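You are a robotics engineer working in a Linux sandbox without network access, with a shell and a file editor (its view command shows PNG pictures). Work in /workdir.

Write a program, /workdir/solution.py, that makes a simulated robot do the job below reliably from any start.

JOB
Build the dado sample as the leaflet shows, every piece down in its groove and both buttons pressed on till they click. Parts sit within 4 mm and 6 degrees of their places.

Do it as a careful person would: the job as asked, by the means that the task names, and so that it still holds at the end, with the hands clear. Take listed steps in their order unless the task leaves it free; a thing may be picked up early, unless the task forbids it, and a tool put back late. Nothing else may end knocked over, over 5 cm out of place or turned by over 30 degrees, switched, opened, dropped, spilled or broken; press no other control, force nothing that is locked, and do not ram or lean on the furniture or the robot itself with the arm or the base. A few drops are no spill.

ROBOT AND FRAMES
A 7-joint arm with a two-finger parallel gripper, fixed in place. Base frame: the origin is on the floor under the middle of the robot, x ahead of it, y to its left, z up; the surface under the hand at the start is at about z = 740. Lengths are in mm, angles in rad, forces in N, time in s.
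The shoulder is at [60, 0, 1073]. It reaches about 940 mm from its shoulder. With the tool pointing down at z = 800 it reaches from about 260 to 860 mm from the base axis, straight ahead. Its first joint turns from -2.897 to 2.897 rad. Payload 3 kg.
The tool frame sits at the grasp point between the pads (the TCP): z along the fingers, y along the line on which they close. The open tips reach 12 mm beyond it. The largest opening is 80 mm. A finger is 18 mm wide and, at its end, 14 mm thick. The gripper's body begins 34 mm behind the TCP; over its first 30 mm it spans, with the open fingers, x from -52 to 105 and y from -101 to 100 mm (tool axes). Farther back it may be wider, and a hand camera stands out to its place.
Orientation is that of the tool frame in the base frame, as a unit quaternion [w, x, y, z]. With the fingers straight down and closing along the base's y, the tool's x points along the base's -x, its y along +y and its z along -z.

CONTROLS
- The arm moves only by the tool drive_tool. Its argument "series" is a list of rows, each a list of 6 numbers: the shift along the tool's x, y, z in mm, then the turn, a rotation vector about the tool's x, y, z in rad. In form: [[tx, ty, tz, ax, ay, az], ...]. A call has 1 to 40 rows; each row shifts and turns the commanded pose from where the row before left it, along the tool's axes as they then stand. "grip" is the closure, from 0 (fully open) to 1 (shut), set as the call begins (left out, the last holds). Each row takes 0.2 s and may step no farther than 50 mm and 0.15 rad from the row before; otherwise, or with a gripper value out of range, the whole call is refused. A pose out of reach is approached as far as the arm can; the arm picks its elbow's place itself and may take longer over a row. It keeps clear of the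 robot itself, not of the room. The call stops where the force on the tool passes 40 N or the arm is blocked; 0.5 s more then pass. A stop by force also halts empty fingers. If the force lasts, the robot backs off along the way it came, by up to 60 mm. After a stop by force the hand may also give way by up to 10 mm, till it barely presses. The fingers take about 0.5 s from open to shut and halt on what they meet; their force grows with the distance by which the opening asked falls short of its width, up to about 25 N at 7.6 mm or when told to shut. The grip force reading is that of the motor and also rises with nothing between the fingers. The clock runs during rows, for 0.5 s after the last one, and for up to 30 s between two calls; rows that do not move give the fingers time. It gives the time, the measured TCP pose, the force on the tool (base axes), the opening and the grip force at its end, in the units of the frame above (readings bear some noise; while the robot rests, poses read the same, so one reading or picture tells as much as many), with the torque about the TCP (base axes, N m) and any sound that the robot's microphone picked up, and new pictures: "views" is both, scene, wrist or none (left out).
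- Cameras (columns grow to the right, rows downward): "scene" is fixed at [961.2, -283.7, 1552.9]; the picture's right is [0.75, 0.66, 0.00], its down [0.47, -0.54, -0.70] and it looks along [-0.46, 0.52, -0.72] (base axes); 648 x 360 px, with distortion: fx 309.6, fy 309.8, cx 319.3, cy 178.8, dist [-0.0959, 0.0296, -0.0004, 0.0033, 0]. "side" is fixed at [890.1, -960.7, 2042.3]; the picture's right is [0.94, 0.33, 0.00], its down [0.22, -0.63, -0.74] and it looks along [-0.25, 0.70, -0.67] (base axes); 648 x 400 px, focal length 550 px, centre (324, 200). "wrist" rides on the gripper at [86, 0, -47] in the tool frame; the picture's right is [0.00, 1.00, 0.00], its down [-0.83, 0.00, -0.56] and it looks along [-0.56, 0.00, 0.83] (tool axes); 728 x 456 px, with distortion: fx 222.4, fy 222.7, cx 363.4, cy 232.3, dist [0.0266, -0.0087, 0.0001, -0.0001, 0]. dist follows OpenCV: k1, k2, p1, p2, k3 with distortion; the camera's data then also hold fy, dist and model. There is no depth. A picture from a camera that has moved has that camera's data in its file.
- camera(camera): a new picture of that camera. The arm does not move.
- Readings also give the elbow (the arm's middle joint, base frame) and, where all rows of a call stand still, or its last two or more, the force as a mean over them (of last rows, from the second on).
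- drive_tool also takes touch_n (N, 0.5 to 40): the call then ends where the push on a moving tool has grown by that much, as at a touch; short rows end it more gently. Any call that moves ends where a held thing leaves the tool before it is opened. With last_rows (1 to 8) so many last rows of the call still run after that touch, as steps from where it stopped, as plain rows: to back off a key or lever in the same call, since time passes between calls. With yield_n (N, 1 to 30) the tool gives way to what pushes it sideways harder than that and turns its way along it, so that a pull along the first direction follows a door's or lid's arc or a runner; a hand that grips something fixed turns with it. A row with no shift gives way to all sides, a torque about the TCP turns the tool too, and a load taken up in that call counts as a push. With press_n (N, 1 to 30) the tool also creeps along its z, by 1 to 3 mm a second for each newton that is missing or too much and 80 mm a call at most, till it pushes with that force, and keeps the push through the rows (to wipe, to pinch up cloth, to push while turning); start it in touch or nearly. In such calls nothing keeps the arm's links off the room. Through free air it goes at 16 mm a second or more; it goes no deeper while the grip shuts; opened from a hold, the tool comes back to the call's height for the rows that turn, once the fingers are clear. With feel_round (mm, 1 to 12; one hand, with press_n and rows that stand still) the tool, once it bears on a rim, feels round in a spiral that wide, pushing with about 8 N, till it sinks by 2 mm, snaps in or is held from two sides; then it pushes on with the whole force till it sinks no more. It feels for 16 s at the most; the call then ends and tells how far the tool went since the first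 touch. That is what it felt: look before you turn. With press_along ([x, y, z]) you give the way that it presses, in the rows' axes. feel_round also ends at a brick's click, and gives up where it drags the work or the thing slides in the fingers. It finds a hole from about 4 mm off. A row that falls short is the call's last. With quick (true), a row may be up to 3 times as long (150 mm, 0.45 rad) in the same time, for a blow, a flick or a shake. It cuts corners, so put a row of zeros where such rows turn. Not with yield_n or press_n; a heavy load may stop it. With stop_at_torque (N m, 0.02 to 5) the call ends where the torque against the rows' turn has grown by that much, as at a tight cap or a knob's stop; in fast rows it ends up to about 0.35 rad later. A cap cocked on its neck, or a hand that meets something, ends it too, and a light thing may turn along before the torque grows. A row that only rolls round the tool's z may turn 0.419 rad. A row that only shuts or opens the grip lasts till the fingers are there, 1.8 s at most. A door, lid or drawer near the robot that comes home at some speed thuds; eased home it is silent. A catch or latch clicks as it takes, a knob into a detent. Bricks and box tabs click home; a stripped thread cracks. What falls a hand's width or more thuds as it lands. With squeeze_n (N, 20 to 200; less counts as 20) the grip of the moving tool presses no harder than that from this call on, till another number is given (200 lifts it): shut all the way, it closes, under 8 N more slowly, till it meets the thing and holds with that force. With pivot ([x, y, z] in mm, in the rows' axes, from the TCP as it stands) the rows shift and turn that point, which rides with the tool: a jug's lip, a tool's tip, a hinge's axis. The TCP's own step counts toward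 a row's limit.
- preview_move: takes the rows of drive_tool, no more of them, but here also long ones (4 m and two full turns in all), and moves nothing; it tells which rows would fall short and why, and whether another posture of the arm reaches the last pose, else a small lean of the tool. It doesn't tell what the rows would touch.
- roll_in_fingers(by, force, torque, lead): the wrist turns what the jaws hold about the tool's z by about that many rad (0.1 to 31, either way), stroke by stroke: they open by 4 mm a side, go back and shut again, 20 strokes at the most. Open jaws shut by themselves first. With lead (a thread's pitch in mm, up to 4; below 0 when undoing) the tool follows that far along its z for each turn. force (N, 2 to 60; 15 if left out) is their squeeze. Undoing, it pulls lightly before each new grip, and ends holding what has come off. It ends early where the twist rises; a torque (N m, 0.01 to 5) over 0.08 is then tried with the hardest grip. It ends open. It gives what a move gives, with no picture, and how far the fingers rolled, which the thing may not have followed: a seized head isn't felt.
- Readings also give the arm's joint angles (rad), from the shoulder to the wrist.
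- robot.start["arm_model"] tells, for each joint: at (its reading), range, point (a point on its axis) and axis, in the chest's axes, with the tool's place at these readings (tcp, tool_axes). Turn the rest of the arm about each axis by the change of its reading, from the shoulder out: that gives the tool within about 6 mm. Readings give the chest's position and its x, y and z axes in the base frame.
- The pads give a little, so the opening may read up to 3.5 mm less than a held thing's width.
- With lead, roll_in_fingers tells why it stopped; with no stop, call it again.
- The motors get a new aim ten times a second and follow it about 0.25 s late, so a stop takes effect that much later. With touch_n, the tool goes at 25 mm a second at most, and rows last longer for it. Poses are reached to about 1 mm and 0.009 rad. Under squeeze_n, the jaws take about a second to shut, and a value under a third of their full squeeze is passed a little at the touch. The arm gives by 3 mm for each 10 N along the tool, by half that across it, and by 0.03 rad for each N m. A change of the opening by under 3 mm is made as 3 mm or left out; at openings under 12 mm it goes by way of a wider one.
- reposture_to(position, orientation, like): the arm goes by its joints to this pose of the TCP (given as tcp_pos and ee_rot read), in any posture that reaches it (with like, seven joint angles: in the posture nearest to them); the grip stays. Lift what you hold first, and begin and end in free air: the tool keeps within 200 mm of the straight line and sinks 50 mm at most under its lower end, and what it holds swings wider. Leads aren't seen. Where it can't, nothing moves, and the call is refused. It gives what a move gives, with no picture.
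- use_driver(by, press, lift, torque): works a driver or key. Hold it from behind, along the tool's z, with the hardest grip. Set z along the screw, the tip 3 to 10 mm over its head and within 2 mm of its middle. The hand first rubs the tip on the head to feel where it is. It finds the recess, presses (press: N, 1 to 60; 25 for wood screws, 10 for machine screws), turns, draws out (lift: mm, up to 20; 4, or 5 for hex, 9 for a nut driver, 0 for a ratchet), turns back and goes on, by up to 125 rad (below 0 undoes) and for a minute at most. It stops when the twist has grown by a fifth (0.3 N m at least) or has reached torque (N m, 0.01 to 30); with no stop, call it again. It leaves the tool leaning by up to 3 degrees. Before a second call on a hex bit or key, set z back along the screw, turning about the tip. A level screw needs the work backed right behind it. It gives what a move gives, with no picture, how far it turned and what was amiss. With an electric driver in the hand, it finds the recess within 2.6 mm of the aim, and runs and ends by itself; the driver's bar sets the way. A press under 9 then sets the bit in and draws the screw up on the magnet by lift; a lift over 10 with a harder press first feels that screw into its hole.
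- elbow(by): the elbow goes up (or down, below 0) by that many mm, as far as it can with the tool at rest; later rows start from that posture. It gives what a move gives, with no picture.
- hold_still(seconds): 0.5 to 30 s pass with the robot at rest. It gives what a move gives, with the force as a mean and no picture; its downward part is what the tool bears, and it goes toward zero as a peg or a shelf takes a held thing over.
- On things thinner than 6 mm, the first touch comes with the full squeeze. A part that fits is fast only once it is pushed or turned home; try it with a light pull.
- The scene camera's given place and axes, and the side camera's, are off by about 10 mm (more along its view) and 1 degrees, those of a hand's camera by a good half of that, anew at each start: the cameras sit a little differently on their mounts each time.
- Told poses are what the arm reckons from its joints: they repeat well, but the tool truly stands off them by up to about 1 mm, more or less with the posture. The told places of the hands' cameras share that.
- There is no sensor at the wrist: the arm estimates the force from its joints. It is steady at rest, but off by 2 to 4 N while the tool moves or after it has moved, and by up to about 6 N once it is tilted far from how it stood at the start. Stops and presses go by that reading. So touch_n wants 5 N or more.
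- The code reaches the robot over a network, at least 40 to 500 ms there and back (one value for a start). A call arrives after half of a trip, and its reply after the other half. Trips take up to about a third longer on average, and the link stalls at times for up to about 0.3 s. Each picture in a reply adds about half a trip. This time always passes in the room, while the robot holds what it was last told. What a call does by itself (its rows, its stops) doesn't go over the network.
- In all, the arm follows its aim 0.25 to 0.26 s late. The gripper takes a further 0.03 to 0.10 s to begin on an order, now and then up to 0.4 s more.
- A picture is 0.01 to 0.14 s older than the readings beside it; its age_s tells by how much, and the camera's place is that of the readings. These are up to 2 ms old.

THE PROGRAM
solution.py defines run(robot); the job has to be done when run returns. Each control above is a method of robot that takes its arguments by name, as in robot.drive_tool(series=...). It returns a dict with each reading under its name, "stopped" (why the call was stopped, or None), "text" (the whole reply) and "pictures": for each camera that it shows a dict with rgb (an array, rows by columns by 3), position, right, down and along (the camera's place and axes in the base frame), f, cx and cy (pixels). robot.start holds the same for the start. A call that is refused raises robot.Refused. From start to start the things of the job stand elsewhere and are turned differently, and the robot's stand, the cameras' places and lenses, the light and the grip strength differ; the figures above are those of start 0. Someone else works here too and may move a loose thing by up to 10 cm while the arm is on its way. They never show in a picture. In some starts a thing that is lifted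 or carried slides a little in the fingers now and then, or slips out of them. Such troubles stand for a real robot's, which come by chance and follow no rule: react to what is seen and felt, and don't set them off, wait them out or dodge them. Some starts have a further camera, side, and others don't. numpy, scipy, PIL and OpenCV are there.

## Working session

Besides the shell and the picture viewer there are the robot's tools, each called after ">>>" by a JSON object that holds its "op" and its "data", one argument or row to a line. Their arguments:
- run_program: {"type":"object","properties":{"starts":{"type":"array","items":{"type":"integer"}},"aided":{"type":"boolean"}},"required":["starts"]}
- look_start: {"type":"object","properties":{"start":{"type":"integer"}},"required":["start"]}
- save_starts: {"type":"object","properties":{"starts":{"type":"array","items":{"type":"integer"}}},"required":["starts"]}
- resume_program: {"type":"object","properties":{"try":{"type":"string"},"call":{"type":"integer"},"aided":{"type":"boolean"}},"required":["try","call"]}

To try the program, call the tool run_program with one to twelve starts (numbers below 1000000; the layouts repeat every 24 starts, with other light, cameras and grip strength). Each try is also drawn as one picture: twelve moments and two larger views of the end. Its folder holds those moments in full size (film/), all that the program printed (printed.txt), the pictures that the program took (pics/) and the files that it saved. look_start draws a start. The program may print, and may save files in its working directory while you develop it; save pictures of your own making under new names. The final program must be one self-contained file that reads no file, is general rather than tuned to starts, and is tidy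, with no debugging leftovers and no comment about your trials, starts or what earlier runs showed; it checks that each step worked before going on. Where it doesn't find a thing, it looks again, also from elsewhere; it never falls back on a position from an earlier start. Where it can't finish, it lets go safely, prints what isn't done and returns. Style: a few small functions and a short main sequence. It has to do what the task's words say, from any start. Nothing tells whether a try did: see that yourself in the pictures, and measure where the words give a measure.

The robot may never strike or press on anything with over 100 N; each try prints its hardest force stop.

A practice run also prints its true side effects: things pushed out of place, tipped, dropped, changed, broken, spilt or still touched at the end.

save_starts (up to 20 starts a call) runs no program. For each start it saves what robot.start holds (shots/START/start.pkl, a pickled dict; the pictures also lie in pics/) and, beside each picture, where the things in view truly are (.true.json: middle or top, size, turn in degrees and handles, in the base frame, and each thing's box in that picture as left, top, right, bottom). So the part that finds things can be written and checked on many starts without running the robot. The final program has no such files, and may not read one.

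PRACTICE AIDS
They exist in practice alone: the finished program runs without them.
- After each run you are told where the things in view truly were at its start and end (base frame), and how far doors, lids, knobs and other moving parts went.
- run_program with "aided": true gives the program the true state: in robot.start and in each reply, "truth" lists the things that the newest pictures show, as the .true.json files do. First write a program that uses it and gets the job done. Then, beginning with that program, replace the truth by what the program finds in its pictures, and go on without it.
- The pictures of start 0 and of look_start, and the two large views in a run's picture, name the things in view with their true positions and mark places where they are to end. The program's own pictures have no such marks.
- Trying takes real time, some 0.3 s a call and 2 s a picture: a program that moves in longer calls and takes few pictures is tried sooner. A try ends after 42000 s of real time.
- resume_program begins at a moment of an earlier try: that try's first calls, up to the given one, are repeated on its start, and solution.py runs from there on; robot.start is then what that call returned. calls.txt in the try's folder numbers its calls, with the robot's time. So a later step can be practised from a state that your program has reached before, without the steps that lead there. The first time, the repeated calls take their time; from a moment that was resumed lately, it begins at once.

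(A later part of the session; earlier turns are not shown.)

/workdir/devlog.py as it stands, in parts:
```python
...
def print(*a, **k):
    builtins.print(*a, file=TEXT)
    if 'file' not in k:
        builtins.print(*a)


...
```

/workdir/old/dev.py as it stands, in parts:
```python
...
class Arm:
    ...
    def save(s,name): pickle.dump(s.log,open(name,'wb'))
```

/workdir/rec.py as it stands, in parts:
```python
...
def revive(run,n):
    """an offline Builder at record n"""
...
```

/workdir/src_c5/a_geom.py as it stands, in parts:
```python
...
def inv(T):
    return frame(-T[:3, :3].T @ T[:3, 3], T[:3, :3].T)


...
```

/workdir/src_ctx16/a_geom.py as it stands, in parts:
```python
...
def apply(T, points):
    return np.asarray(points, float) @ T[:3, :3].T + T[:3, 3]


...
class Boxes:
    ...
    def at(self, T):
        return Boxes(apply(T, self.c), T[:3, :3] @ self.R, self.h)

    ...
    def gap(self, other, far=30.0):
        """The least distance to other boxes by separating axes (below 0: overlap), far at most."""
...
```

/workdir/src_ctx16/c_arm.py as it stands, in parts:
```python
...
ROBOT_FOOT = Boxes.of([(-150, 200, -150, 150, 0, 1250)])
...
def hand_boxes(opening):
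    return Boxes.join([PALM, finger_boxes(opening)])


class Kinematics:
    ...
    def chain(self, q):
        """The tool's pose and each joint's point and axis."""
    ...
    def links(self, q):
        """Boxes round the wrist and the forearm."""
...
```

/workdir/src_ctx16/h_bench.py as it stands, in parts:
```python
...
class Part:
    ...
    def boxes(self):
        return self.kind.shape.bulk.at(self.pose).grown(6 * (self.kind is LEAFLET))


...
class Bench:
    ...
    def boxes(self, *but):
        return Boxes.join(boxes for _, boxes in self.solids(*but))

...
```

```bash
cd /workdir && cat src/g_arm.py src/c_arm.py; cat src/i_plan.py
```

```text
def paced(poses, stride):
    """Some of the closely spaced poses, so that a move starts and ends gently, and a pause."""
    n = int(len(poses) / stride) + 1
    t = np.arange(1, n + 1) / n
    return [poses[int(k)] for k in np.ceil((3 - 2 * t) * t * t * len(poses) - 1e-9) - 1] + [poses[-1]]


def stepped(a, b, pitch):
    """Evenly spaced joint angles from a (left out) to b."""
    return np.linspace(a, b, int(np.ceil(np.abs(b - a).max() / pitch)) + 1)[1:]


class Arm:
    """The robot with what has been learnt of it: where its camera sits and how far its readings are off."""

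    def __init__(self, robot):
        self.robot, self.reply, self.joints = robot, robot.start, Kinematics(robot.start)
        self.drift, self.mount, self.clicks = np.eye(4), np.eye(4), 0
        self.camera = inv(self.told) @ camera_pose(robot.start["pictures"]["wrist"])

    @property
    def told(self):
        w, x, y, z = self.reply["ee_rot"]
        return frame(self.reply["tcp_pos"], Rotation.from_quat([x, y, z, w]).as_matrix())

    @property
    def pose(self):
        return self.drift @ self.told

    @property
    def opening(self):
        return self.reply["gripper_width"]

    def drive(self, aims, **options):
        """Leads the tool through these poses. False if it was stopped or fell short."""
        poses = [self.pose]
        for aim in aims:
            poses += between(poses[-1], aim, 48, 8.3)
        steps = [inv(a) @ b for a, b in zip(poses, poses[1:])]
        for k in range(0, len(steps), 40):
            rows = [[*step[:3, 3].tolist(), *rotvec(step).tolist()] for step in steps[k:k + 40]]
            self.reply = self.robot.drive_tool(series=rows, **options)
            self.clicks += any(sound in str(self.reply.get("heard")) for sound in ("snap", "click"))
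            if self.reply["stopped"] or apart(self.pose, poses[k + len(rows)])[0] > 15:
                return False
        return True

    def follow(self, legs, stride=7, **options):
        return self.drive([pose for leg in legs for pose in paced(leg, stride)], **options)

    def rise(self, by):
        return self.follow([between(self.pose, shifted(self.pose, by * Z))])

    def grip(self, opening):
        self.drive([self.pose], grip=float(np.clip(1 - opening / 80, 0, 1)), squeeze_n=60)

    def settle(self, goal, points=((0, 0, 0),), within=0.25):
        """Brings points that ride with the tool to their places. The joints stick, so each try comes from a little above."""
        for k in range(12):
            misses = apply(goal, points) - apply(self.pose, points)
            miss = misses.mean(0)
            askew = k < 6 and (apart(self.pose, goal)[1] > 0.35 or np.abs(misses - miss)[:, :2].max() > 1.5 * within)
            if np.abs(miss * (1, 1, 0.4)).max() < within and not askew:
                return
            aim = goal if askew else shifted(self.pose, miss)
            if not self.drive([shifted(aim, 2.5 * Z), aim, aim], touch_n=10):
                return

    def picture(self):
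        """A picture from the hand. Its place is taken from the tool's, with which the camera's told place doesn't quite agree."""
        self.reply = {**self.reply, **self.robot.camera(camera="wrist")}
        data = self.reply["pictures"]["wrist"]
        tool = frame(self.reply["tcp_pos"], (camera_pose(data) @ inv(self.camera))[:3, :3])
        picture = Picture(data, tool, self.opening)
        picture.pose = tool @ self.camera @ self.mount
        return picture

    def looking(self, target, lean, bearing, distance):
        """The tool's pose that points the camera at a target, leaning from straight down towards a bearing."""
        view = turned(Z, bearing) @ turned(Y, -lean) @ frame(rot=np.c_[Y, X, -Z])
        return frame(target) @ view @ frame((0, 0, -distance)) @ inv(self.camera)

    def crossing(self, goal, obstacles, load):
        """Postures from over the tool to over the goal, on the lowest way that keeps arm and load well clear."""
        joints, body = self.joints, Boxes.join([hand_boxes(self.opening), load])

        def clear(q):
            hand = body.at(joints.chain(q)[0])
            return min(hand.gap(ROBOT_FOOT), Boxes.join([hand, joints.links(q)]).gap(obstacles)) > 20
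        ends, ways = [np.array(self.reply["joint angles"]), None], []
        for height in np.arange(min(self.pose[2, 3], goal[2, 3]), TABLE_Z + 560, 20):
            here, there = (shifted(T, max(0, height - T[2, 3]) * Z) for T in (self.pose, goal))
            risen = joints.solve(here, ends[0])  # the elbow stays as it is while the tool goes up
            higher = risen if np.isfinite(joints.strain(risen)) else joints.posture(here), joints.posture(there)
            ends = [new if np.isfinite(joints.strain(new)) else old for old, new in zip(ends, higher)]
            if all(q is not None and clear(q) for q in ends):
                ways += [(height + 1500 * lift, np.array(ends) - lift * np.eye(7)[1], ends) for lift in (0, 0.15, 0.3, 0.5)]
                ways.sort(key=lambda way: way[0])
            while ways and (ways[0][0] <= height or height >= TABLE_Z + 540):
                _, lifted, (first, last) = ways.pop(0)
                knots = [first, *lifted, last]
                if all(clear(q) for a, b in zip(knots, knots[1:]) for q in stepped(a, b, 0.06)):
                    return [first] + [q for a, b in zip(knots, knots[1:]) for q in stepped(a, b, 0.8)]
        return None

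    def travel(self, goal, hazards, load=NOTHING):
        """Goes up, across and straight down to the goal, clear of the widest hazards that leave a way. False if it can't."""
        way = next(filter(None, (self.crossing(goal, obstacles, load) for obstacles in hazards)), None)
        risen = way is not None and self.rise(self.joints.chain(way[0])[0][2, 3] - self.pose[2, 3])
        if way is None or self.reply["stopped"]:
            return False
        for q in way[int(risen):]:
            T = self.joints.chain(q)[0]
            x, y, z, w = Rotation.from_matrix(T[:3, :3]).as_quat().tolist()
            try:
                self.reply = self.robot.reposture_to(position=T[:3, 3].tolist(), orientation=[w, x, y, z], like=q.tolist())
            except self.robot.Refused as refusal:
                print("REFUSED", refusal, q, self.reply["joint angles"])  # DEV
                return False
            if self.reply["stopped"]:
                return False
        return self.follow([between(self.pose, goal)])


# ---------------------------------------------------------------- the arm

HEAD, WRIST_OFFSET = 207.0, 88.0  # the sixth joint lies this far behind and beside the TCP
ROBOT_FOOT = Boxes.of([(-150, 200, -150, 150, 0, 1250)])
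PALM = Boxes.of([(-21, 21, -102, 102, -46, -34), (-26, 26, -104, 104, -62, -46), (-32, 32, -104, 104, -105, -62),
                 (-52, -30, -18, 18, -84, -41), (70, 108, -18, 18, -80, -38), (20, 90, -8, 8, -108, -58),
                 (-45, 45, -45, 45, -165, -100), (-33, 33, -100, 0, -145, -100)])
OPEN_TIPS = Shape(hulls=[list(itertools.product((8.98, 9), (49.2 * side, 54.15 * side), (-5.7, 9.3))) for side in (-1, 1)],
                  pitch=2)


def finger_boxes(opening):
    rows = []
    for side in (-1, 1):
        for half, inner, outer, z0, z1 in ((9, 0, 14.5, -6, 12), (10, 1, 21, -13, -6), (10.5, 3, 27, -36, -13)):
            rows.append((-half, half, side * (opening / 2 + inner), side * (opening / 2 + outer), z0, z1))
    return Boxes.of(rows)


def tips_at(point, turn, opening):
    """The tool's pose, turned like this, that has the middle of the fingers' lowest face or edge at a point."""
    tips = finger_boxes(opening).at(turn).corners()
    return shifted(turn, point - tips[tips[:, 2] < tips[:, 2].min() + 0.1].mean(0))


@functools.lru_cache
def hand_boxes(opening):
    return Boxes.join([PALM, finger_boxes(opening)])


class Kinematics:
    """The arm's joints, from the model that the robot tells."""

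    def __init__(self, start):
        model = start["arm_model"]
        chest = frame(start["chest position"], np.array(start["chest axes"]).T)
        self.at = np.array(model["at"])
        self.low, self.high = np.array(model["range"]).T
        self.points = apply(chest, model["point"])
        self.axes = unit(np.array(model["axis"]) @ chest[:3, :3].T)
        self.tool = chest @ frame(model["tcp"], Rotation.from_matrix(np.array(model["tool_axes"]).T).as_matrix())

    def chain(self, q):
        """The tool's pose and each joint's point and axis."""
        T, points, axes = np.eye(4), [], []
        for p, a, angle in zip(self.points, self.axes, q - self.at):
            points.append(T[:3, :3] @ p + T[:3, 3])
            axes.append(T[:3, :3] @ a)
            step = frame(rot=a * angle)
            step[:3, 3] = p - step[:3, :3] @ p
            T = T @ step
        return T @ self.tool, np.array(points), np.array(axes)

    def margin(self, q):
        return min((q - self.low).min(), (self.high - q).min())

    def solve(self, goal, q, easing=0):
        """Joint angles near q that reach the goal, drawn off their limits for some rounds; None if there are none."""
        q = np.array(q, float)
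        for k in range(easing + 20):
            T, points, axes = self.chain(q)
            miss = np.r_[(goal[:3, 3] - T[:3, 3]) / 300, cv2.Rodrigues(goal[:3, :3] @ T[:3, :3].T)[0][:, 0]]
            if np.abs(miss).max() < 2e-3 and k >= easing:
                return q
            J = np.r_[np.cross(axes, T[:3, 3] - points).T / 300, axes.T]
            back = J.T @ inv(J @ J.T + 1e-3 * np.eye(6))
            ease = np.maximum(self.low + 0.35 - q, 0) - np.maximum(q - self.high + 0.35, 0)
            ease[2] -= 0.2 * q[2]
            step = back @ miss + (ease - back @ J @ ease) * (k < easing)
            q = np.clip(q + step / max(1, np.abs(step).max() / 0.5), self.low, self.high)
        return None

    def within_reach(self, tools):
        """Whether the stretched arm, 717 mm from shoulder to wrist, would get to these tool poses."""
        head = tools[..., :3, 3] - HEAD * tools[..., :3, 2] - self.points[1]
        along = (head * tools[..., :3, 2]).sum(-1)
        return np.hypot(np.sqrt((head ** 2).sum(-1) - along ** 2) - WRIST_OFFSET, along) < 717

    def posture(self, goal):
        """Joint angles, with the elbow up, for a tool pose; None if it is out of reach."""
        wrist = apply(goal, -HEAD * Z) - self.points[1]
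        q = np.array([np.arctan2(wrist[1], wrist[0]), 0.3, 0, 1.9, 0, 0.8, 0])
        twist = (inv(self.chain(q)[0]) @ goal)[:3, :3]
        roll = np.arctan2(twist[1, 0] - twist[0, 1], twist[0, 0] + twist[1, 1])
        middle = (self.low[6] + self.high[6]) / 2
        q[6] = np.clip((roll - middle + np.pi) % (2 * np.pi) - np.pi + middle, self.low[6], self.high[6])
        return self.solve(goal, q, 10) if self.within_reach(goal) else None

    def strain(self, q):
        """How awkward a posture is, with the elbow swung out or a joint near its end; infinite if it won't do."""
        return np.inf if q is None or self.margin(q) < 0.08 else abs(q[2]) + 8 * max(0, 0.25 - self.margin(q))

    def links(self, q):
        """Boxes round the wrist and the forearm."""
        T, points, axes = self.chain(q)
        head, forearm = apply(T, -HEAD * Z), unit(np.cross(axes[5], axes[4]))
        wrist_axes = np.c_[np.cross(axes[5], axes[6]), axes[5], axes[6]]
        return Boxes(np.array([head, points[5], points[5] - 130 * axes[4]]),
                     np.array([wrist_axes, wrist_axes, np.c_[forearm, axes[4], axes[5]]]),
                     np.array([(48, 65, 58), (52, 95, 55), (58, 170, 105)], float))


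# ---------------------------------------------------------------- how to get a part to a place

PAD_AHEAD = 3.0
LEANS = (0, 10, 20, 27, 35, 45, 55, 63, 70, 80)
FINGER_GAPS = (10.0, 6.0, 4.0, 2.5)
WORK_ROOM = Boxes.of([(-290, 290, -200, -55, -20, 40)])
BEHIND = Boxes.of([(-300, 300, 40, 500, -100, 100)])
Hold = namedtuple("Hold", "tool width cost")  # the tool's pose in the part's frame and the width between the pads
Effort = namedtuple("Effort", "cost blockers room", defaults=([], NOTHING))
OUT_OF_REACH = Effort(np.inf)
Move = namedtuple("Move", "like hold place last blockers room")
Shove = namedtuple("Shove", "tool opening shift press")
Stroke = namedtuple("Stroke", "rake hold place shift")
RAKE_HOLDS = [Hold(frame((-115, 0, 19.5)) @ turned(Z, yaw) @ turned(Y, 180 - lean) @ frame(-PAD_AHEAD * Z), 24, 0)
              for yaw, lean in ((0, 20), (180, -20), (180, -35), (180, -48), (0, 0), (180, 0))]
RAKE_SETS = [(slope, turn) for slope in (30, 20, 42, 55) for turn in (180, 90, 270) if slope > 20 or turn != 180]


@functools.cache
def holds_of(kind):
    shape, found = kind.shape, []
    for axis in np.flatnonzero(shape.size < 60)[:1 if kind.round else 3]:
        spots = [(shape.middle[k],) if k == axis else values for k, values in enumerate(kind.spots)]
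        for ranked, side, quarter, angle in itertools.product(itertools.product(*map(enumerate, spots)), (1, -1), range(4), LEANS):
            (ranks, spot), y, z = zip(*ranked), side * np.eye(3)[axis], np.eye(3)[axis - 1]
            tool = frame(spot, np.c_[np.cross(y, z), y, z]) @ turned(Y, 90 * quarter + angle) @ frame(-PAD_AHEAD * Z)
            end_in_sight = abs(spot[0]) < 20 or min(spot[0] * tool[0, [0, 2]]) > -1
            if end_in_sight and PALM.at(tool).gap(shape.bulk) > 2.5:
                found.append(Hold(tool, shape.size[axis], 0.1 * sum(ranks)))
    return found


@functools.cache
def askew_holds_of(kind):
    """Holds with the hand tipped sideways to the part's faces: good enough to lift it out of a tight place."""
    bulk, found = kind.shape.bulk, []
    for hold, roll, back in itertools.product(holds_of(kind), np.radians((12, -12, 18, -18, 24, -24)), (0, 4)):
        tool = hold.tool @ frame((PAD_AHEAD - back) * Z, roll * X) @ frame(-PAD_AHEAD * Z)
        width, pads = hold.width / np.cos(roll) + 24 * abs(np.tan(roll)), np.outer((1, -1), Y) * (hold.width / 2 - 2) + (PAD_AHEAD + 3) * Z
        if width < 70 and bulk.depth(apply(tool, pads)).max() < 0 and hand_boxes(width + 5).at(tool).gap(bulk, 3) > 2:
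            found.append(Hold(tool, width, hold.cost + 4 * abs(roll)))
    return found


def room_for(tool, width, obstacles):
    """The widest opening that leaves the fingers as much room outside as inside, and the hand's clearance then."""
    gaps = [hand_boxes(width + 2 * gap).at(tool).gap(obstacles, 12) for gap in FINGER_GAPS]
    best = np.argmax(np.minimum(gaps, FINGER_GAPS) + 0.01 * np.array(gaps))
    return width + 2 * FINGER_GAPS[best], gaps[best]


def rests_for(bench, part, keep_clear=NOTHING):
    """Poses in which the part can be put down for a while, on flat ground away from edges and tall things, each with a cost."""
    shape, pitch, rests = part.kind.shape, 8, []
    plan = lattice((-596, 600, -316, 120), pitch)
    grid = apply(bench.kit, plan)
    spots, level = grid.reshape(-1, 3), bench.kit[2, 3] + 1
    spots[:, 2] = ground(Boxes.join([bench.boxes(part), BEHIND.grown(-30).at(bench.kit), keep_clear, *bench.snags]), spots)
    cost = np.maximum(130 - pitch * ndimage.distance_transform_edt(grid[..., 2] < level + 50), 0).ravel() / 60
    cost += np.maximum(np.abs(np.linalg.norm(spots[:, :2], axis=1) - 540) - 100, 0) / 100
    cost += np.maximum(120 + Boxes.of([(*TABLE_SPAN[:4], -200, 200)]).depth(plan.reshape(-1, 3)), 0) / 60
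    cost += np.linalg.norm(plan + 130 * Y, axis=2).ravel() / 600 + np.where(spots[:, 2] < level, 0, np.inf)
    for face, yaw in itertools.product(part.kind.faces + part.kind.ends, range(0, 360, 30)):
        R, lift = turned(Z, yaw)[:3, :3] @ face, np.abs(face[2]) @ shape.size / 2
        footprint = (np.abs(lattice((-200, 201, -200, 201), pitch) @ R) < shape.size / 2 + 12).all(2).astype(np.uint8)
        flat = cv2.morphologyEx(grid[..., 2], cv2.MORPH_GRADIENT, footprint, borderValue=0).ravel() < 1
        free = np.flatnonzero(flat & np.isfinite(cost) & (not part.kind.round or abs(face[2, 2]) > 0.9))
        for k in free[fittest(spots[free] / 4, -cost[free], 4, 1)]:
            rests.append((frame(spots[k] + lift * Z, bench.kit[:3, :3] @ R) @ frame(-shape.middle), cost[k] + 6 * (lift > 100)))
    return rests + cradles(bench, part)


def cradles(bench, part):
    """Rests over the racks' empty slots: for a button on its side, where it can't roll, and for the top rail on a tenon."""
    if part.kind not in (BUTTON, TOP_RAIL):
        return []
    height, axis, yaws, cost = (26.8, X, (90, 270), 0.5) if part.kind is BUTTON else (154.5, Y, (0, 180), 6)
    spots = apply(bench.kit, [(x, y, height) for x in (-RACK_X, RACK_X) for y in RACK_YS[:2]])
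    return [(frame(spot, bench.kit[:3, :3]) @ turned(Z, yaw) @ turned(axis, side) @ frame(-part.kind.shape.middle), cost)
            for spot in spots[ground(bench.boxes(part), spots) < bench.kit[2, 3] + 19] for yaw in yaws for side in (90, 270)]


def next_faces(bench, button):
    """Poses that take a button on towards its foot: from its head onto its side, and from there upright."""
    shape, goals = button.kind.shape, []
    rests = cradles(bench, button) if button.pose[2, 2] < -0.2 else [rest for rest in rests_for(bench, button) if rest[0][2, 2] > 0.9]
    for (rest, cost), tip in itertools.product(rests, (0, 10, -10, 20, -20, 27, -27)):
        tipped = rest @ button.kind.about_middle(turned(X, tip))
        low, level = (apply(T, shape.corners)[:, 2].min() for T in (tipped, rest))
        if tipped[2, 2] > button.pose[2, 2] + 0.25:
            goals.append((shifted(tipped, (level - low) * Z), cost + abs(tip) / 30))
    return goals


def cheapest_way(cost, first, last):
    """The cost of the cheapest chain (place, hold), (next place, same hold), ... from a first place to a last, and the chain."""
    reach, trail, best, way = np.where(first, 0, np.inf).astype(cost.dtype), [], np.inf, []
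    while len(trail) < 4 and reach.min() < best:
        trail.append((reach, (reach[:, None] + cost).min(0)))
        reach = (trail[-1][1] + cost).min(1)
        place = np.where(last, reach, np.inf).argmin()
        if last[place] and reach[place] < best:
            best, way = reach[place], []
            for before, held in trail[::-1]:
                hold = (held + cost[place]).argmin()
                way = [((before + cost[:, hold]).argmin(), hold), (place, hold)] + way
                place = way[0][0]
    return best, way


class Planner:
    """Finds how to bring a part to one of some goals, by way of rests and with loose parts moved aside if need be."""

    def __init__(self, joints, bench, part, movable=(), mouth=0, holds=()):
        self.joints, self.bench, self.part, self.holds = joints, bench, part, holds or holds_of(part.kind)
        self.headroom = max(120, mouth + 38)
        self.movable = {other: other.boxes.grown(2.5 * (other.kind.shape.size[2] > 55)) for other in movable}
        self.fixed = bench.boxes(part, *movable)
        self.tools = np.array([hold.tool for hold in self.holds])

    def leanings(self, place):
        """For each hold, how far the hand leans and the part's weight twists it; infinite under the table or out of reach."""
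        tools = place @ self.tools
        lowest = (tools[:, 2, :3] @ hand_boxes(30).corners().T).min(1) + tools[:, 2, 3]
        lean, tilt = np.arccos(np.clip(-tools[:, 2, 2], -1, 1)), np.abs(tools[:, 2, 1])
        lever = np.linalg.norm((tools[:, :3, 3] - apply(place, self.part.kind.shape.middle))[:, :2], axis=1)
        return np.where(((lowest > TABLE_Z) | (tilt > 0.1)) & (lean < 1.6) & (tilt < 0.65) & self.joints.within_reach(tools),
                        lean * (1 + lean) + 2 * tilt + lever / 40 + [hold.cost for hold in self.holds], np.inf)

    def hand_at(self, place, hold):
        """The hand's boxes, or None if it would touch what can't be moved."""
        hand = hand_boxes(hold.width + 2 * FINGER_GAPS[-1]).at(place @ hold.tool)
        return hand if hand.gap(self.fixed, 2) > 1.2 and hand.gap(ROBOT_FOOT) > 25 else None

    def effort(self, place, hold, headroom=120):
        """How awkward this hold is there and above (infinite: can't be done), the loose parts in its way, and the room it takes."""
        tool, hand = place @ hold.tool, self.hand_at(place, hold)
        if not hand:
            return Effort(np.inf)
        strain = 0
        for height in (headroom, 50, 0):
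            low = self.joints.posture(shifted(tool, height * Z))
            strain = max(strain, self.joints.strain(low))
            if strain > 2 or self.joints.links(low).gap(self.fixed) < 10:
                return OUT_OF_REACH
        room = Boxes.join([hand.grown(0.5), self.joints.links(low).grown(8)])
        lifted = self.part.kind.shape.bulk.at(shifted(place, 7 * Z)).grown(-2.5)
        blockers = [other for other, boxes in self.movable.items() if min(room.gap(boxes, 1), lifted.gap(other.boxes, 1)) < 0]
        staying = Boxes.join([self.fixed, *(boxes for other, boxes in self.movable.items() if other not in blockers)])
        tight = max(0, 3 / (room_for(tool, hold.width, staying)[1] + 0.5) - 0.5)
        return Effort(tight + max(0, strain - 0.25) + 6 * len(blockers), blockers, room)

    def first_move(self, start, goals, rests):
        """The first move of the best way from a pose, if there is one, given (pose, cost) of the goals and of the rests."""
        alike, turns = self.part.kind.alike, self.tools[:, :3, :3]
        places, prices = zip(*[(start @ like, 0) for like in alike], *goals, *rests)
        cost = np.array([self.leanings(place) + price + 1.7 for place, price in zip(places, prices)], np.float32)
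        for k, miss in itertools.product(range(len(alike)), self.part.misses):
            cost[k] += 3 * ((places[k][:3, :3] @ turns * miss[:3, :3]).sum((1, 2)) > 2.9)
        index, known, failures, best = np.arange(len(places)) - len(alike), {}, np.zeros(len(places)), (np.inf, [])
        last = (index >= 0) & (index < len(goals))
        while len(known) < 8000:
            least, way = cheapest_way(cost, index < 0, last)
            if best[0] <= least + 0.01 + len(known) / 1000:
                break
            for place, hold in sorted(set(way) - set(known)):
                effort = known[place, hold] = self.effort(places[place], self.holds[hold], self.headroom if last[place] else 120)
                cost[place, hold] += effort.cost - 0.2
                cost[place] += 3 * (effort is OUT_OF_REACH) * (turns == turns[hold]).all((1, 2))
                if effort.cost == np.inf:
                    failures[place] += 1
                    if failures[place] == 40:
                        cost[place, [k for k in np.flatnonzero(cost[place] < np.inf) if not self.hand_at(places[place], self.holds[k])]] = np.inf
                    break
            else:
                best = min(best, (sum(cost[stop] for stop in way), way))
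        way, efforts = best[1], [known[stop] for stop in best[1]]
        return way and Move(alike[way[0][0]], self.holds[way[0][1]], places[way[1][0]], len(way) == 2,
                            sum((e.blockers for e in efforts), []), Boxes.join(e.room for e in efforts))

    def askew_holds(self):
        """The askew holds for which the hand has room where the part lies."""
        places = [self.part.pose @ like for like in self.part.kind.alike]
        return [hold for hold in askew_holds_of(self.part.kind)
                if any(place[2] @ hold.tool[:, 2] < -0.6 and self.hand_at(place, hold) for place in places)]

    def touches(self, shift):
        """Where fingertips slide the part by a shift, behind it or on it, with their opening and the force to press with."""
        part, way, others = self.part, unit(shift), self.bench.boxes(self.part)
        corners, across = part.boxes.corners(), np.cross(unit(shift), Z)
        half, top, opening = np.ptp(corners @ way) / 2, corners[:, 2].max(), 80 * (np.ptp(corners @ across) > 120)
        track = lattice((-15, 35 + np.linalg.norm(shift), opening / 2 - 3, opening / 2 + 16), 3).reshape(-1, 3)
        tracks = np.r_[track, track * (1, -1, 1)] @ (way, across, Z)
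        for aside in (0, 35, -35) if opening else (0,):
            behind = part.middle * (1, 1, 0) - (half + 18) * way + aside * across
            floor = ground(others, behind + tracks).max()
            if top > floor + 5 and np.abs(across @ part.pose[:3, :3]).max() > 0.98:
                yield behind + (floor + 1.7) * Z, opening, 0
        for ahead in (0, half - 9) * bool(half > 0.8 * np.ptp(corners[:, 2])):
            point = part.middle + ahead * way
            height = ground(part.boxes, point[None])[0]
            if height > part.middle[2]:
                yield point * (1, 1, 0) + height * Z, 0, 7

    def shove_by(self, shift):
        """How the hand can slide the part by a shift, if it can."""
        way, others = unit(shift), self.bench.boxes(self.part)
        for lean, (point, opening, press), yaw in itertools.product((0, 25, -25, 45, -45), self.touches(shift), (0, 180, 90, 270)):
            tool = tips_at(point, frame(rot=np.c_[way, np.cross(way, Z), -Z]) @ turned(Z, yaw) @ turned(Y, lean), opening)
            lead = hand_boxes(opening).at(tool).gap(self.part.boxes)
            path = [shifted(tool, k * (shift + (lead + 2) * way)) for k in np.linspace(0, 1, 8)]
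            if (lead > (-3 if press else 2) and not (opening and yaw % 180)
                    and all(hand_boxes(opening).at(T).gap(others) > 1 for T in path)
                    and all(self.joints.strain(self.joints.posture(T)) < 2 for T in (tool, path[-1], shifted(tool, 60 * Z)))):
                return Shove(tool, opening, (path[-1] - tool)[:3, 3], press)
        return None

    def slides(self, lengths, bearings):
        """The shifts over the ground for which the part has room, each with its pose after it."""
        part, others = self.part, self.bench.boxes(self.part)
        for length, bearing in itertools.product(lengths, bearings):
            shift = length * turned(Z, bearing)[:3, 0]
            end = levelled(part.kind, shifted(part.pose, shift), others)
            free = min(part.boxes.at(frame(k * shift + 3 * Z)).gap(others) for k in np.linspace(0, 1, 12)) > min(0, part.boxes.gap(others))
            on_table = Boxes.of([(*TABLE_SPAN[:4], -200, 200)]).at(self.bench.kit).depth(part.middle[None] + shift)[0] < -12
            if free and on_table and part.kind.shape.bulk.at(end).gap(others) > -1:
                yield shift, end

    def first_shove(self, goals, rests):
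        """The shortest slide by hand after which there is a way, if there is one."""
        heading = bearing_of(self.part.pose[:3, np.abs(self.part.pose[2, :3]).argmin()])
        for shift, end in self.slides((10, 20, 32, 50, 75, 110), heading + np.array((0, 90, 180, 270, 45, 135, 225, 315))):
            shove = self.shove_by(shift)
            if shove and self.first_move(end, goals, rests):
                return shove
        return None

    def stroke_by(self, shift, rail, hold):
        """How a rail in this hold, sloping down, can draw or sweep the part by a shift, if it can."""
        part, way, raker = self.part, unit(shift), Planner(self.joints, self.bench, rail, holds=[hold])
        foot = part.middle * (1, 1, 0) + (part.boxes.corners()[:, 2].min() + 2) * Z
        body, others = Boxes.join([rail.kind.shape.bulk, hand_boxes(hold.width).at(hold.tool)]), self.bench.boxes(part, rail)
        for slope, turn in RAKE_SETS:
            place = frame(foot) @ turned(Z, bearing_of(way) + turn) @ frame(14 * X) @ turned(Y, slope) @ frame(-136.5 * X)
            back = next((by for by in range(0, 150, 3) if body.at(shifted(place, -by * way)).gap(part.boxes) > 0), None)
            if back is not None and raker.leanings(shifted(place, -back * way))[0] < np.inf:
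                lag = 18 * way * (turn == 180)  # a rail that draws rides up a little first
                path = [shifted(place, step - back * way) for step in np.linspace(-14 * way, shift + lag, 14)]
                if all(body.at(T).gap(others) > 1 for T in path) and max(raker.effort(T, hold).cost for T in (path[0], path[-1])) < np.inf:
                    return Stroke(rail, hold, path[0], (path[-1] - path[0])[:3, 3])
        return None

    def strokes(self, goals, rests):
        """Strokes with the top rail, in easy holds first: those after which there is a way, then those that bring the part nearer."""
        part, options, nearer = self.part, [], []
        for rail, hold in itertools.product([other for other in self.movable if other.kind is TOP_RAIL], RAKE_HOLDS):
            taker = Planner(self.joints, self.bench, rail, self.bench.loose(rail, part), holds=[hold])
            cost = min(taker.leanings(rail.pose @ like)[0] + taker.effort(rail.pose @ like, hold).cost for like in TOP_RAIL.alike)
            options += [(cost, rail, hold)] * bool(cost < np.inf)
        slides = sorted(self.slides((30, 60, 100, 150), bearing_of(self.bench.kit[:3, 0]) + np.arange(0, 360, 22.5)),
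                        key=lambda slide: np.linalg.norm((part.middle + slide[0])[:2]))
        for _, rail, hold in sorted(options, key=lambda option: option[0]):
            strokes = [(stroke, end) for shift, end in slides for stroke in [self.stroke_by(shift, rail, hold)] if stroke]
            yield from itertools.islice((stroke for stroke, end in strokes if self.first_move(end, goals, rests)), 1)
            nearer += [stroke for stroke, _ in strokes[:1] if unit(part.middle[:2]) @ stroke.shift[:2] < -30]
        yield from nearer

    def best_rest(self, rests):
        """The best of the rests that can be reached with the first hold, if any."""
        rests = sorted(((self.leanings(place)[0] + price, place) for place, price in rests), key=lambda rest: rest[0])
        return next((place for cost, place in rests if cost < np.inf and self.effort(place, self.holds[0]).cost < np.inf), None)
```

```bash
cd /workdir && ls runs/043_start69/film | head -40; ls runs/043_start69/pics | tail -n 12; cat rec.py; sed -n 745,790p runs/043_start69/calls.log | cut -c1-150 | tail -n 22
```

```text
00_0s.png
01_45s.png
02_122s.png
03_213s.png
04_333s.png
05_523s.png
06_757s.png
07_900s.png
08_1049s.png
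09_1365s.png
10_1678s.png
11_2064s.png
952_wrist.json
952_wrist.png
964_wrist.json
964_wrist.png
973_wrist.json
973_wrist.png
980_wrist.json
980_wrist.png
984_wrist.json
984_wrist.png
993_wrist.json
993_wrist.png
from lib import *
KINDS={k.name:k for k in (LEAFLET,CHAIR_RAIL,SKIRTING,TOP_RAIL,SHOE,POST,PLINTH,BUTTON,BEADBOARD)}
def records(run): return pickle.load(open(sorted(glob.glob(f'/workdir/runs/{run}*'),key=len)[0]+'/rec.pkl','rb'))
def unpack(r):
    p=Picture.__new__(Picture);d=dict(r['picture']);p.rgb=cv2.imdecode(np.frombuffer(d.pop('png'),np.uint8),1);p.blockers=Boxes(*d.pop('blockers'));p.__dict__.update(d)
    p.smooth=cv2.GaussianBlur(p.rgb.astype(np.float32),(0,0),.6)
    b=Bench.__new__(Bench);b.kit,b.board_colour,b.base=r['kit'],r['board'],r.get('base',r['kit']);b.parts=[];b.snags=[]
    for n,T,s in r['parts']: b.parts.append(Part(KINDS[n],T));b.parts[-1].seated=s
    return p,b,(b.parts[r['part']] if r['part'] is not None else None)
def show(r,box=None,s=1,what='all'):
    p,b,part=unpack(r)
    things={'all':[(FITTINGS,b.kit),(BASE,b.base)]+[q.body for q in b.parts if q.pose is not None],'part':[(FITTINGS,b.kit),(BASE,b.base)]+([part.body] if part and part.pose is not None else []),'none':None}[what]
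    return overlay(p,things,box,s,b.boxes(part).grown(-.3))
def revive(run,n):
    """an offline Builder at record n"""
    r=records(run)[n];p,b,part=unpack(r);s=int(sorted(glob.glob(f'/workdir/runs/{run}*'),key=len)[0].split('start')[1].split('_')[0])
    st=survey(s%24)[0]
    if os.path.exists(f'/workdir/shots/{s}/start.pkl'): st=pickle.load(open(f'/workdir/shots/{s}/start.pkl','rb'))
    B=Builder.__new__(Builder);B.bench=b;B.arm=Arm(type('R',(),dict(start=st)));B.arm.mount,B.arm.drift=r['mount'],r['drift']
    T=inv(r['drift'])@p.tool;x,y,z,w=Rotation.from_matrix(T[:3,:3]).as_quat()
    B.arm.reply=dict(tcp_pos=T[:3,3],ee_rot=[w,x,y,z],gripper_width=80,t=0,stopped=None);B.arm.reply['joint angles']=r['q']
    B.grasp=r['grasp'];B.held=None if r['held'] is None else b.parts[r['held']]
    return B,part,p
if __name__=='__main__':
    R=records(sys.argv[1]);a=sys.argv
    box=eval(a[5]) if len(a)>5 else None
    mont([show(R[int(i)],box,float(a[3]) if len(a)>3 else 1,a[4] if len(a)>4 else 'all') for i in a[2].split(',')],cols=int(a[6]) if len(a)>6 else min(2,len(a[2].split(','))))
893 1257.2 repos 1 [0 0 0] {} q 0.71 0.23 0.09 2.15 0.74 1.17 0.15 at [335.9, 434.4, 945.1] F [0.4, -1.4, -0.7] w 79.9 
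894 1258.8 repos 1 [0 0 0] {} q 0.54 0.27 0.13 2.17 1.20 1.28 0.75 at [368.3, 448.9, 972.7] F [1.5, 0.0, 0.1] w 79.9 
895 1260.5 drive 6 [-109.6    1.4   49.8] {} q 0.54 0.54 0.14 2.11 1.24 1.18 0.55 at [369.1, 449.2, 852.3] F [2.7, 0.1, -1.5] w 79.9 
897 1261.9 drive 1 [0. 0. 0.] {'grip': 0.6} q 0.54 0.53 0.14 2.11 1.24 1.18 0.55 at [369.0, 449.2, 852.4] F [2.4, 0.0, -1.5] w 31.9 
898 1263.2 drive 3 [-10.9  -0.9   5.1] {'touch_n': 10} q 0.54 0.56 0.14 2.10 1.24 1.17 0.53 at [368.5, 448.9, 840.1] F [2.1, -0.5, 0.0] w 31.9 
899 1266.2 drive 12 [-39.1  -0.4  17.8] {'touch_n': 6} q 0.54 0.67 0.14 2.05 1.25 1.14 0.47 at [368.5, 448.1, 797.0] F [1.4, -0.4, 0.1] w 31.9 
900 1267.2 drive 1 [-0.  0.  0.] {'grip': 1.0} q 0.54 0.67 0.14 2.05 1.25 1.14 0.47 at [368.5, 448.2, 797.1] F [1.5, -0.4, 0.1] w 11.5 
901 1268.3 drive 3 [ 27.3   0.  -12.5] {} q 0.53 0.60 0.15 2.09 1.24 1.16 0.52 at [369.1, 448.2, 826.9] F [0.0, -0.1, -1.4] w 11.5 
902 1271.3 drive 11 [ 236.4   -0.1 -108.2] {} q 0.48 0.07 0.17 2.14 1.16 1.39 0.95 at [369.0, 448.7, 1087.3] F [1.8, -0.9, -2.2] w 11.5 
903 1273.0 repos 1 [0 0 0] {} q 0.47 0.16 0.18 1.97 0.90 1.36 0.28 at [412.9, 447.5, 1079.6] F [-0.3, -0.8, -1.8] w 11.5 
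904 1274.6 repos 1 [0 0 0] {} q 0.54 0.25 0.10 1.79 0.66 1.35 -0.40 at [466.1, 444.2, 1074.9] F [0.3, -0.7, 0.1] w 11.5 
905 1276.3 repos 1 [0 0 0] {} q 0.58 0.34 0.06 1.61 0.41 1.32 -1.08 at [525.6, 437.8, 1076.7] F [-0.6, -0.9, -0.8] w 11.5 
906 1278.0 repos 1 [0 0 0] {} q 0.59 0.43 0.06 1.44 0.15 1.30 -1.75 at [586.5, 431.3, 1087.1] F [-0.2, -0.1, -2.2] w 11.5 
907 1279.3 drive 4 [ 9.3  0.  54.9] {} q 0.59 0.46 0.07 1.54 0.16 1.17 -1.77 at [586.5, 431.5, 1031.3] F [-0.8, -1.5, 0.4] w 11.5 
909 1283.1 drive 12 [ 3.  0. 17.] {'touch_n': 6} q 0.59 0.47 0.07 1.56 0.16 1.14 -1.77 at [586.5, 431.1, 1014.5] F [-1.5, -1.1, -1.0] w 11.5 
910 1284.3 drive 3 [-0.  -0.1  2.1] {'touch_n': 10} q 0.59 0.47 0.07 1.57 0.16 1.13 -1.77 at [586.6, 431.4, 1012.5] F [-0.8, -0.5, -1.0] w 11.5 
911 1285.5 drive 3 [-0.2  0.4  0. ] {'touch_n': 10} q 0.59 0.47 0.07 1.57 0.16 1.13 -1.77 at [586.6, 431.6, 1012.3] F [0.6, -0.8, -1.5] w 11.5 
912 1286.6 drive 3 [-0.1  0.5 -0.2] {'touch_n': 10} q 0.59 0.47 0.07 1.57 0.16 1.13 -1.77 at [585.7, 431.1, 1012.7] F [-1.0, -0.4, -1.2] w 11.5 
913 1287.8 drive 3 [ 0.3 -0.5  0.2] {'touch_n': 10} q 0.58 0.47 0.07 1.57 0.16 1.13 -1.77 at [586.2, 431.3, 1012.4] F [-0.4, -0.9, -0.8] w 11.5 
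914 1294.8 drive 32 [ 18.9   0.3 105.8] {'touch_n': 6} q 0.60 0.60 0.06 1.65 0.17 0.93 -1.81 at [586.4, 430.9, 904.5] F [-0.9, -0.6, 0.0] w 11.5 
915 1295.5 drive 1 [-0.8 -0.  -4.5] {} q 0.60 0.59 0.06 1.65 0.17 0.93 -1.81 at [586.5, 431.1, 908.3] F [-1.6, -0.6, -0.9] w 11.5 
917 1297.8 drive 3 [0.7 0.  4.3] {'touch_n': 6} q 0.60 0.60 0.06 1.65 0.17 0.93 -1.81 at [586.5, 431.3, 904.6] F [0.2, 0.4, 0.7] w 11.5 
```

```bash
cd /workdir && cat > t97.py <<'E'
from rec import *
B,part,p=revive('043_start69',77)
J=B.arm.joints;b=B.bench
print([ (q.kind.name, np.round(apply(inv(b.kit),q.middle)).tolist()) for q in b.parts if not q.seated])
for name,q in [('stop',[0.55,0.48,0.13,2.11,1.23,1.23,0.61]),('hover',[0.54,0.54,0.14,2.11,1.24,1.18,0.55]),('grip',[0.54,0.67,0.14,2.05,1.25,1.14,0.47])]:
    T=J.chain(np.array(q))[0]
    print(name,np.round(apply(inv(b.kit),T[:3,3])),np.round((inv(b.kit)@T)[:3,:3],2).tolist())
    for w in (80,32):
        h=hand_boxes(w).at(T)
        print('  w',w,'robot foot',h.gap(ROBOT_FOOT),[(o.kind.name[:5],round(h.gap(o.boxes,60),1)) for o in b.parts if h.gap(o.boxes,60)<59])
    L=J.links(np.array(q))
    print('  links',[(o.kind.name[:5],round(L.gap(o.boxes,80),1)) for o in b.parts if L.gap(o.boxes,80)<79], L.gap(b.boxes()))
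E
python t97.py; python - <<'E'
from PIL import Image
im=Image.open('/workdir/runs/043_start69/film/08_1049s.png');print(im.size)
w,h=im.size
im.crop((int(w*.3),int(h*.15),int(w*.75),int(h*.75))).resize((1100,825),Image.LANCZOS).save('/workdir/v/z.png')
E
```

```text
[('beadboard', [-265.0, -200.0, 61.0]), ('beadboard', [-313.0, -140.0, 33.0]), ('beadboard', [-405.0, -36.0, 61.0]), ('beadboard', [265.0, -200.0, 61.0]), ('beadboard', [265.0, -140.0, 61.0]), ('beadboard', [-412.0, -180.0, 62.0]), ('beadboard', [265.0, -20.0, 61.0]), ('leaflet', [-297.0, 211.0, 120.0]), ('chair rail', [-0.0, -243.0, 9.0]), ('top rail', [34.0, -178.0, 14.0]), ('button', [295.0, -261.0, 9.0]), ('button', [-249.0, -263.0, 9.0])]
stop [-262. -137.  133.] [[-0.4, 0.02, -0.92], [0.02, 1.0, 0.02], [0.92, -0.01, -0.4]]
  w 80 robot foot 30.0 [('beadb', np.float64(2.1)), ('beadb', np.float64(52.9)), ('beadb', np.float64(30.4)), ('post', np.float64(20.4)), ('plint', np.float64(48.3))]
  w 32 robot foot 30.0 [('beadb', np.float64(13.4)), ('beadb', np.float64(52.9)), ('beadb', np.float64(30.4)), ('post', np.float64(20.4)), ('plint', np.float64(48.3))]
  links [('beadb', np.float64(69.7)), ('post', np.float64(49.6))] 30.0
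hover [-258. -142.   99.] [[-0.41, 0.04, -0.91], [0.02, 1.0, 0.03], [0.91, -0.0, -0.41]]
  w 80 robot foot 30.0 [('beadb', np.float64(-9.0)), ('beadb', np.float64(33.7)), ('beadb', np.float64(36.2)), ('skirt', np.float64(44.5)), ('post', np.float64(26.1)), ('plint', np.float64(17.0))]
  w 32 robot foot 30.0 [('beadb', np.float64(8.4)), ('beadb', np.float64(18.5)), ('beadb', np.float64(36.2)), ('skirt', np.float64(44.5)), ('post', np.float64(26.1)), ('plint', np.float64(17.0))]
  links [('beadb', np.float64(60.6)), ('chair', np.float64(75.1)), ('top r', np.float64(64.2)), ('post', np.float64(51.6)), ('plint', np.float64(77.9))] 30.0
grip [-255. -140.   46.] [[-0.42, 0.03, -0.91], [0.01, 1.0, 0.03], [0.91, 0.01, -0.42]]
  w 80 robot foot 30.0 [('beadb', np.float64(-5.9)), ('beadb', np.float64(28.3)), ('beadb', np.float64(34.2)), ('chair', np.float64(24.5)), ('skirt', np.float64(18.2)), ('top r', np.float64(32.2)), ('shoe ', np.float64(20.6)), ('post', np.float64(24.2)), ('plint', np.float64(4.3)), ('butto', np.float64(31.6))]
  w 32 robot foot 30.0 [('beadb', np.float64(9.8)), ('beadb', np.float64(8.4)), ('beadb', np.float64(34.2)), ('chair', np.float64(24.5)), ('skirt', np.float64(18.2)), ('top r', np.float64(32.2)), ('shoe ', np.float64(20.6)), ('post', np.float64(24.2)), ('plint', np.float64(4.3)), ('butto', np.float64(31.6))]
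  links [('beadb', np.float64(60.0)), ('chair', np.float64(45.1)), ('skirt', np.float64(48.6)), ('top r', np.float64(15.0)), ('shoe ', np.float64(59.2)), ('post', np.float64(53.4)), ('plint', np.float64(42.2))] 15.004444559356578
(640, 400)
```

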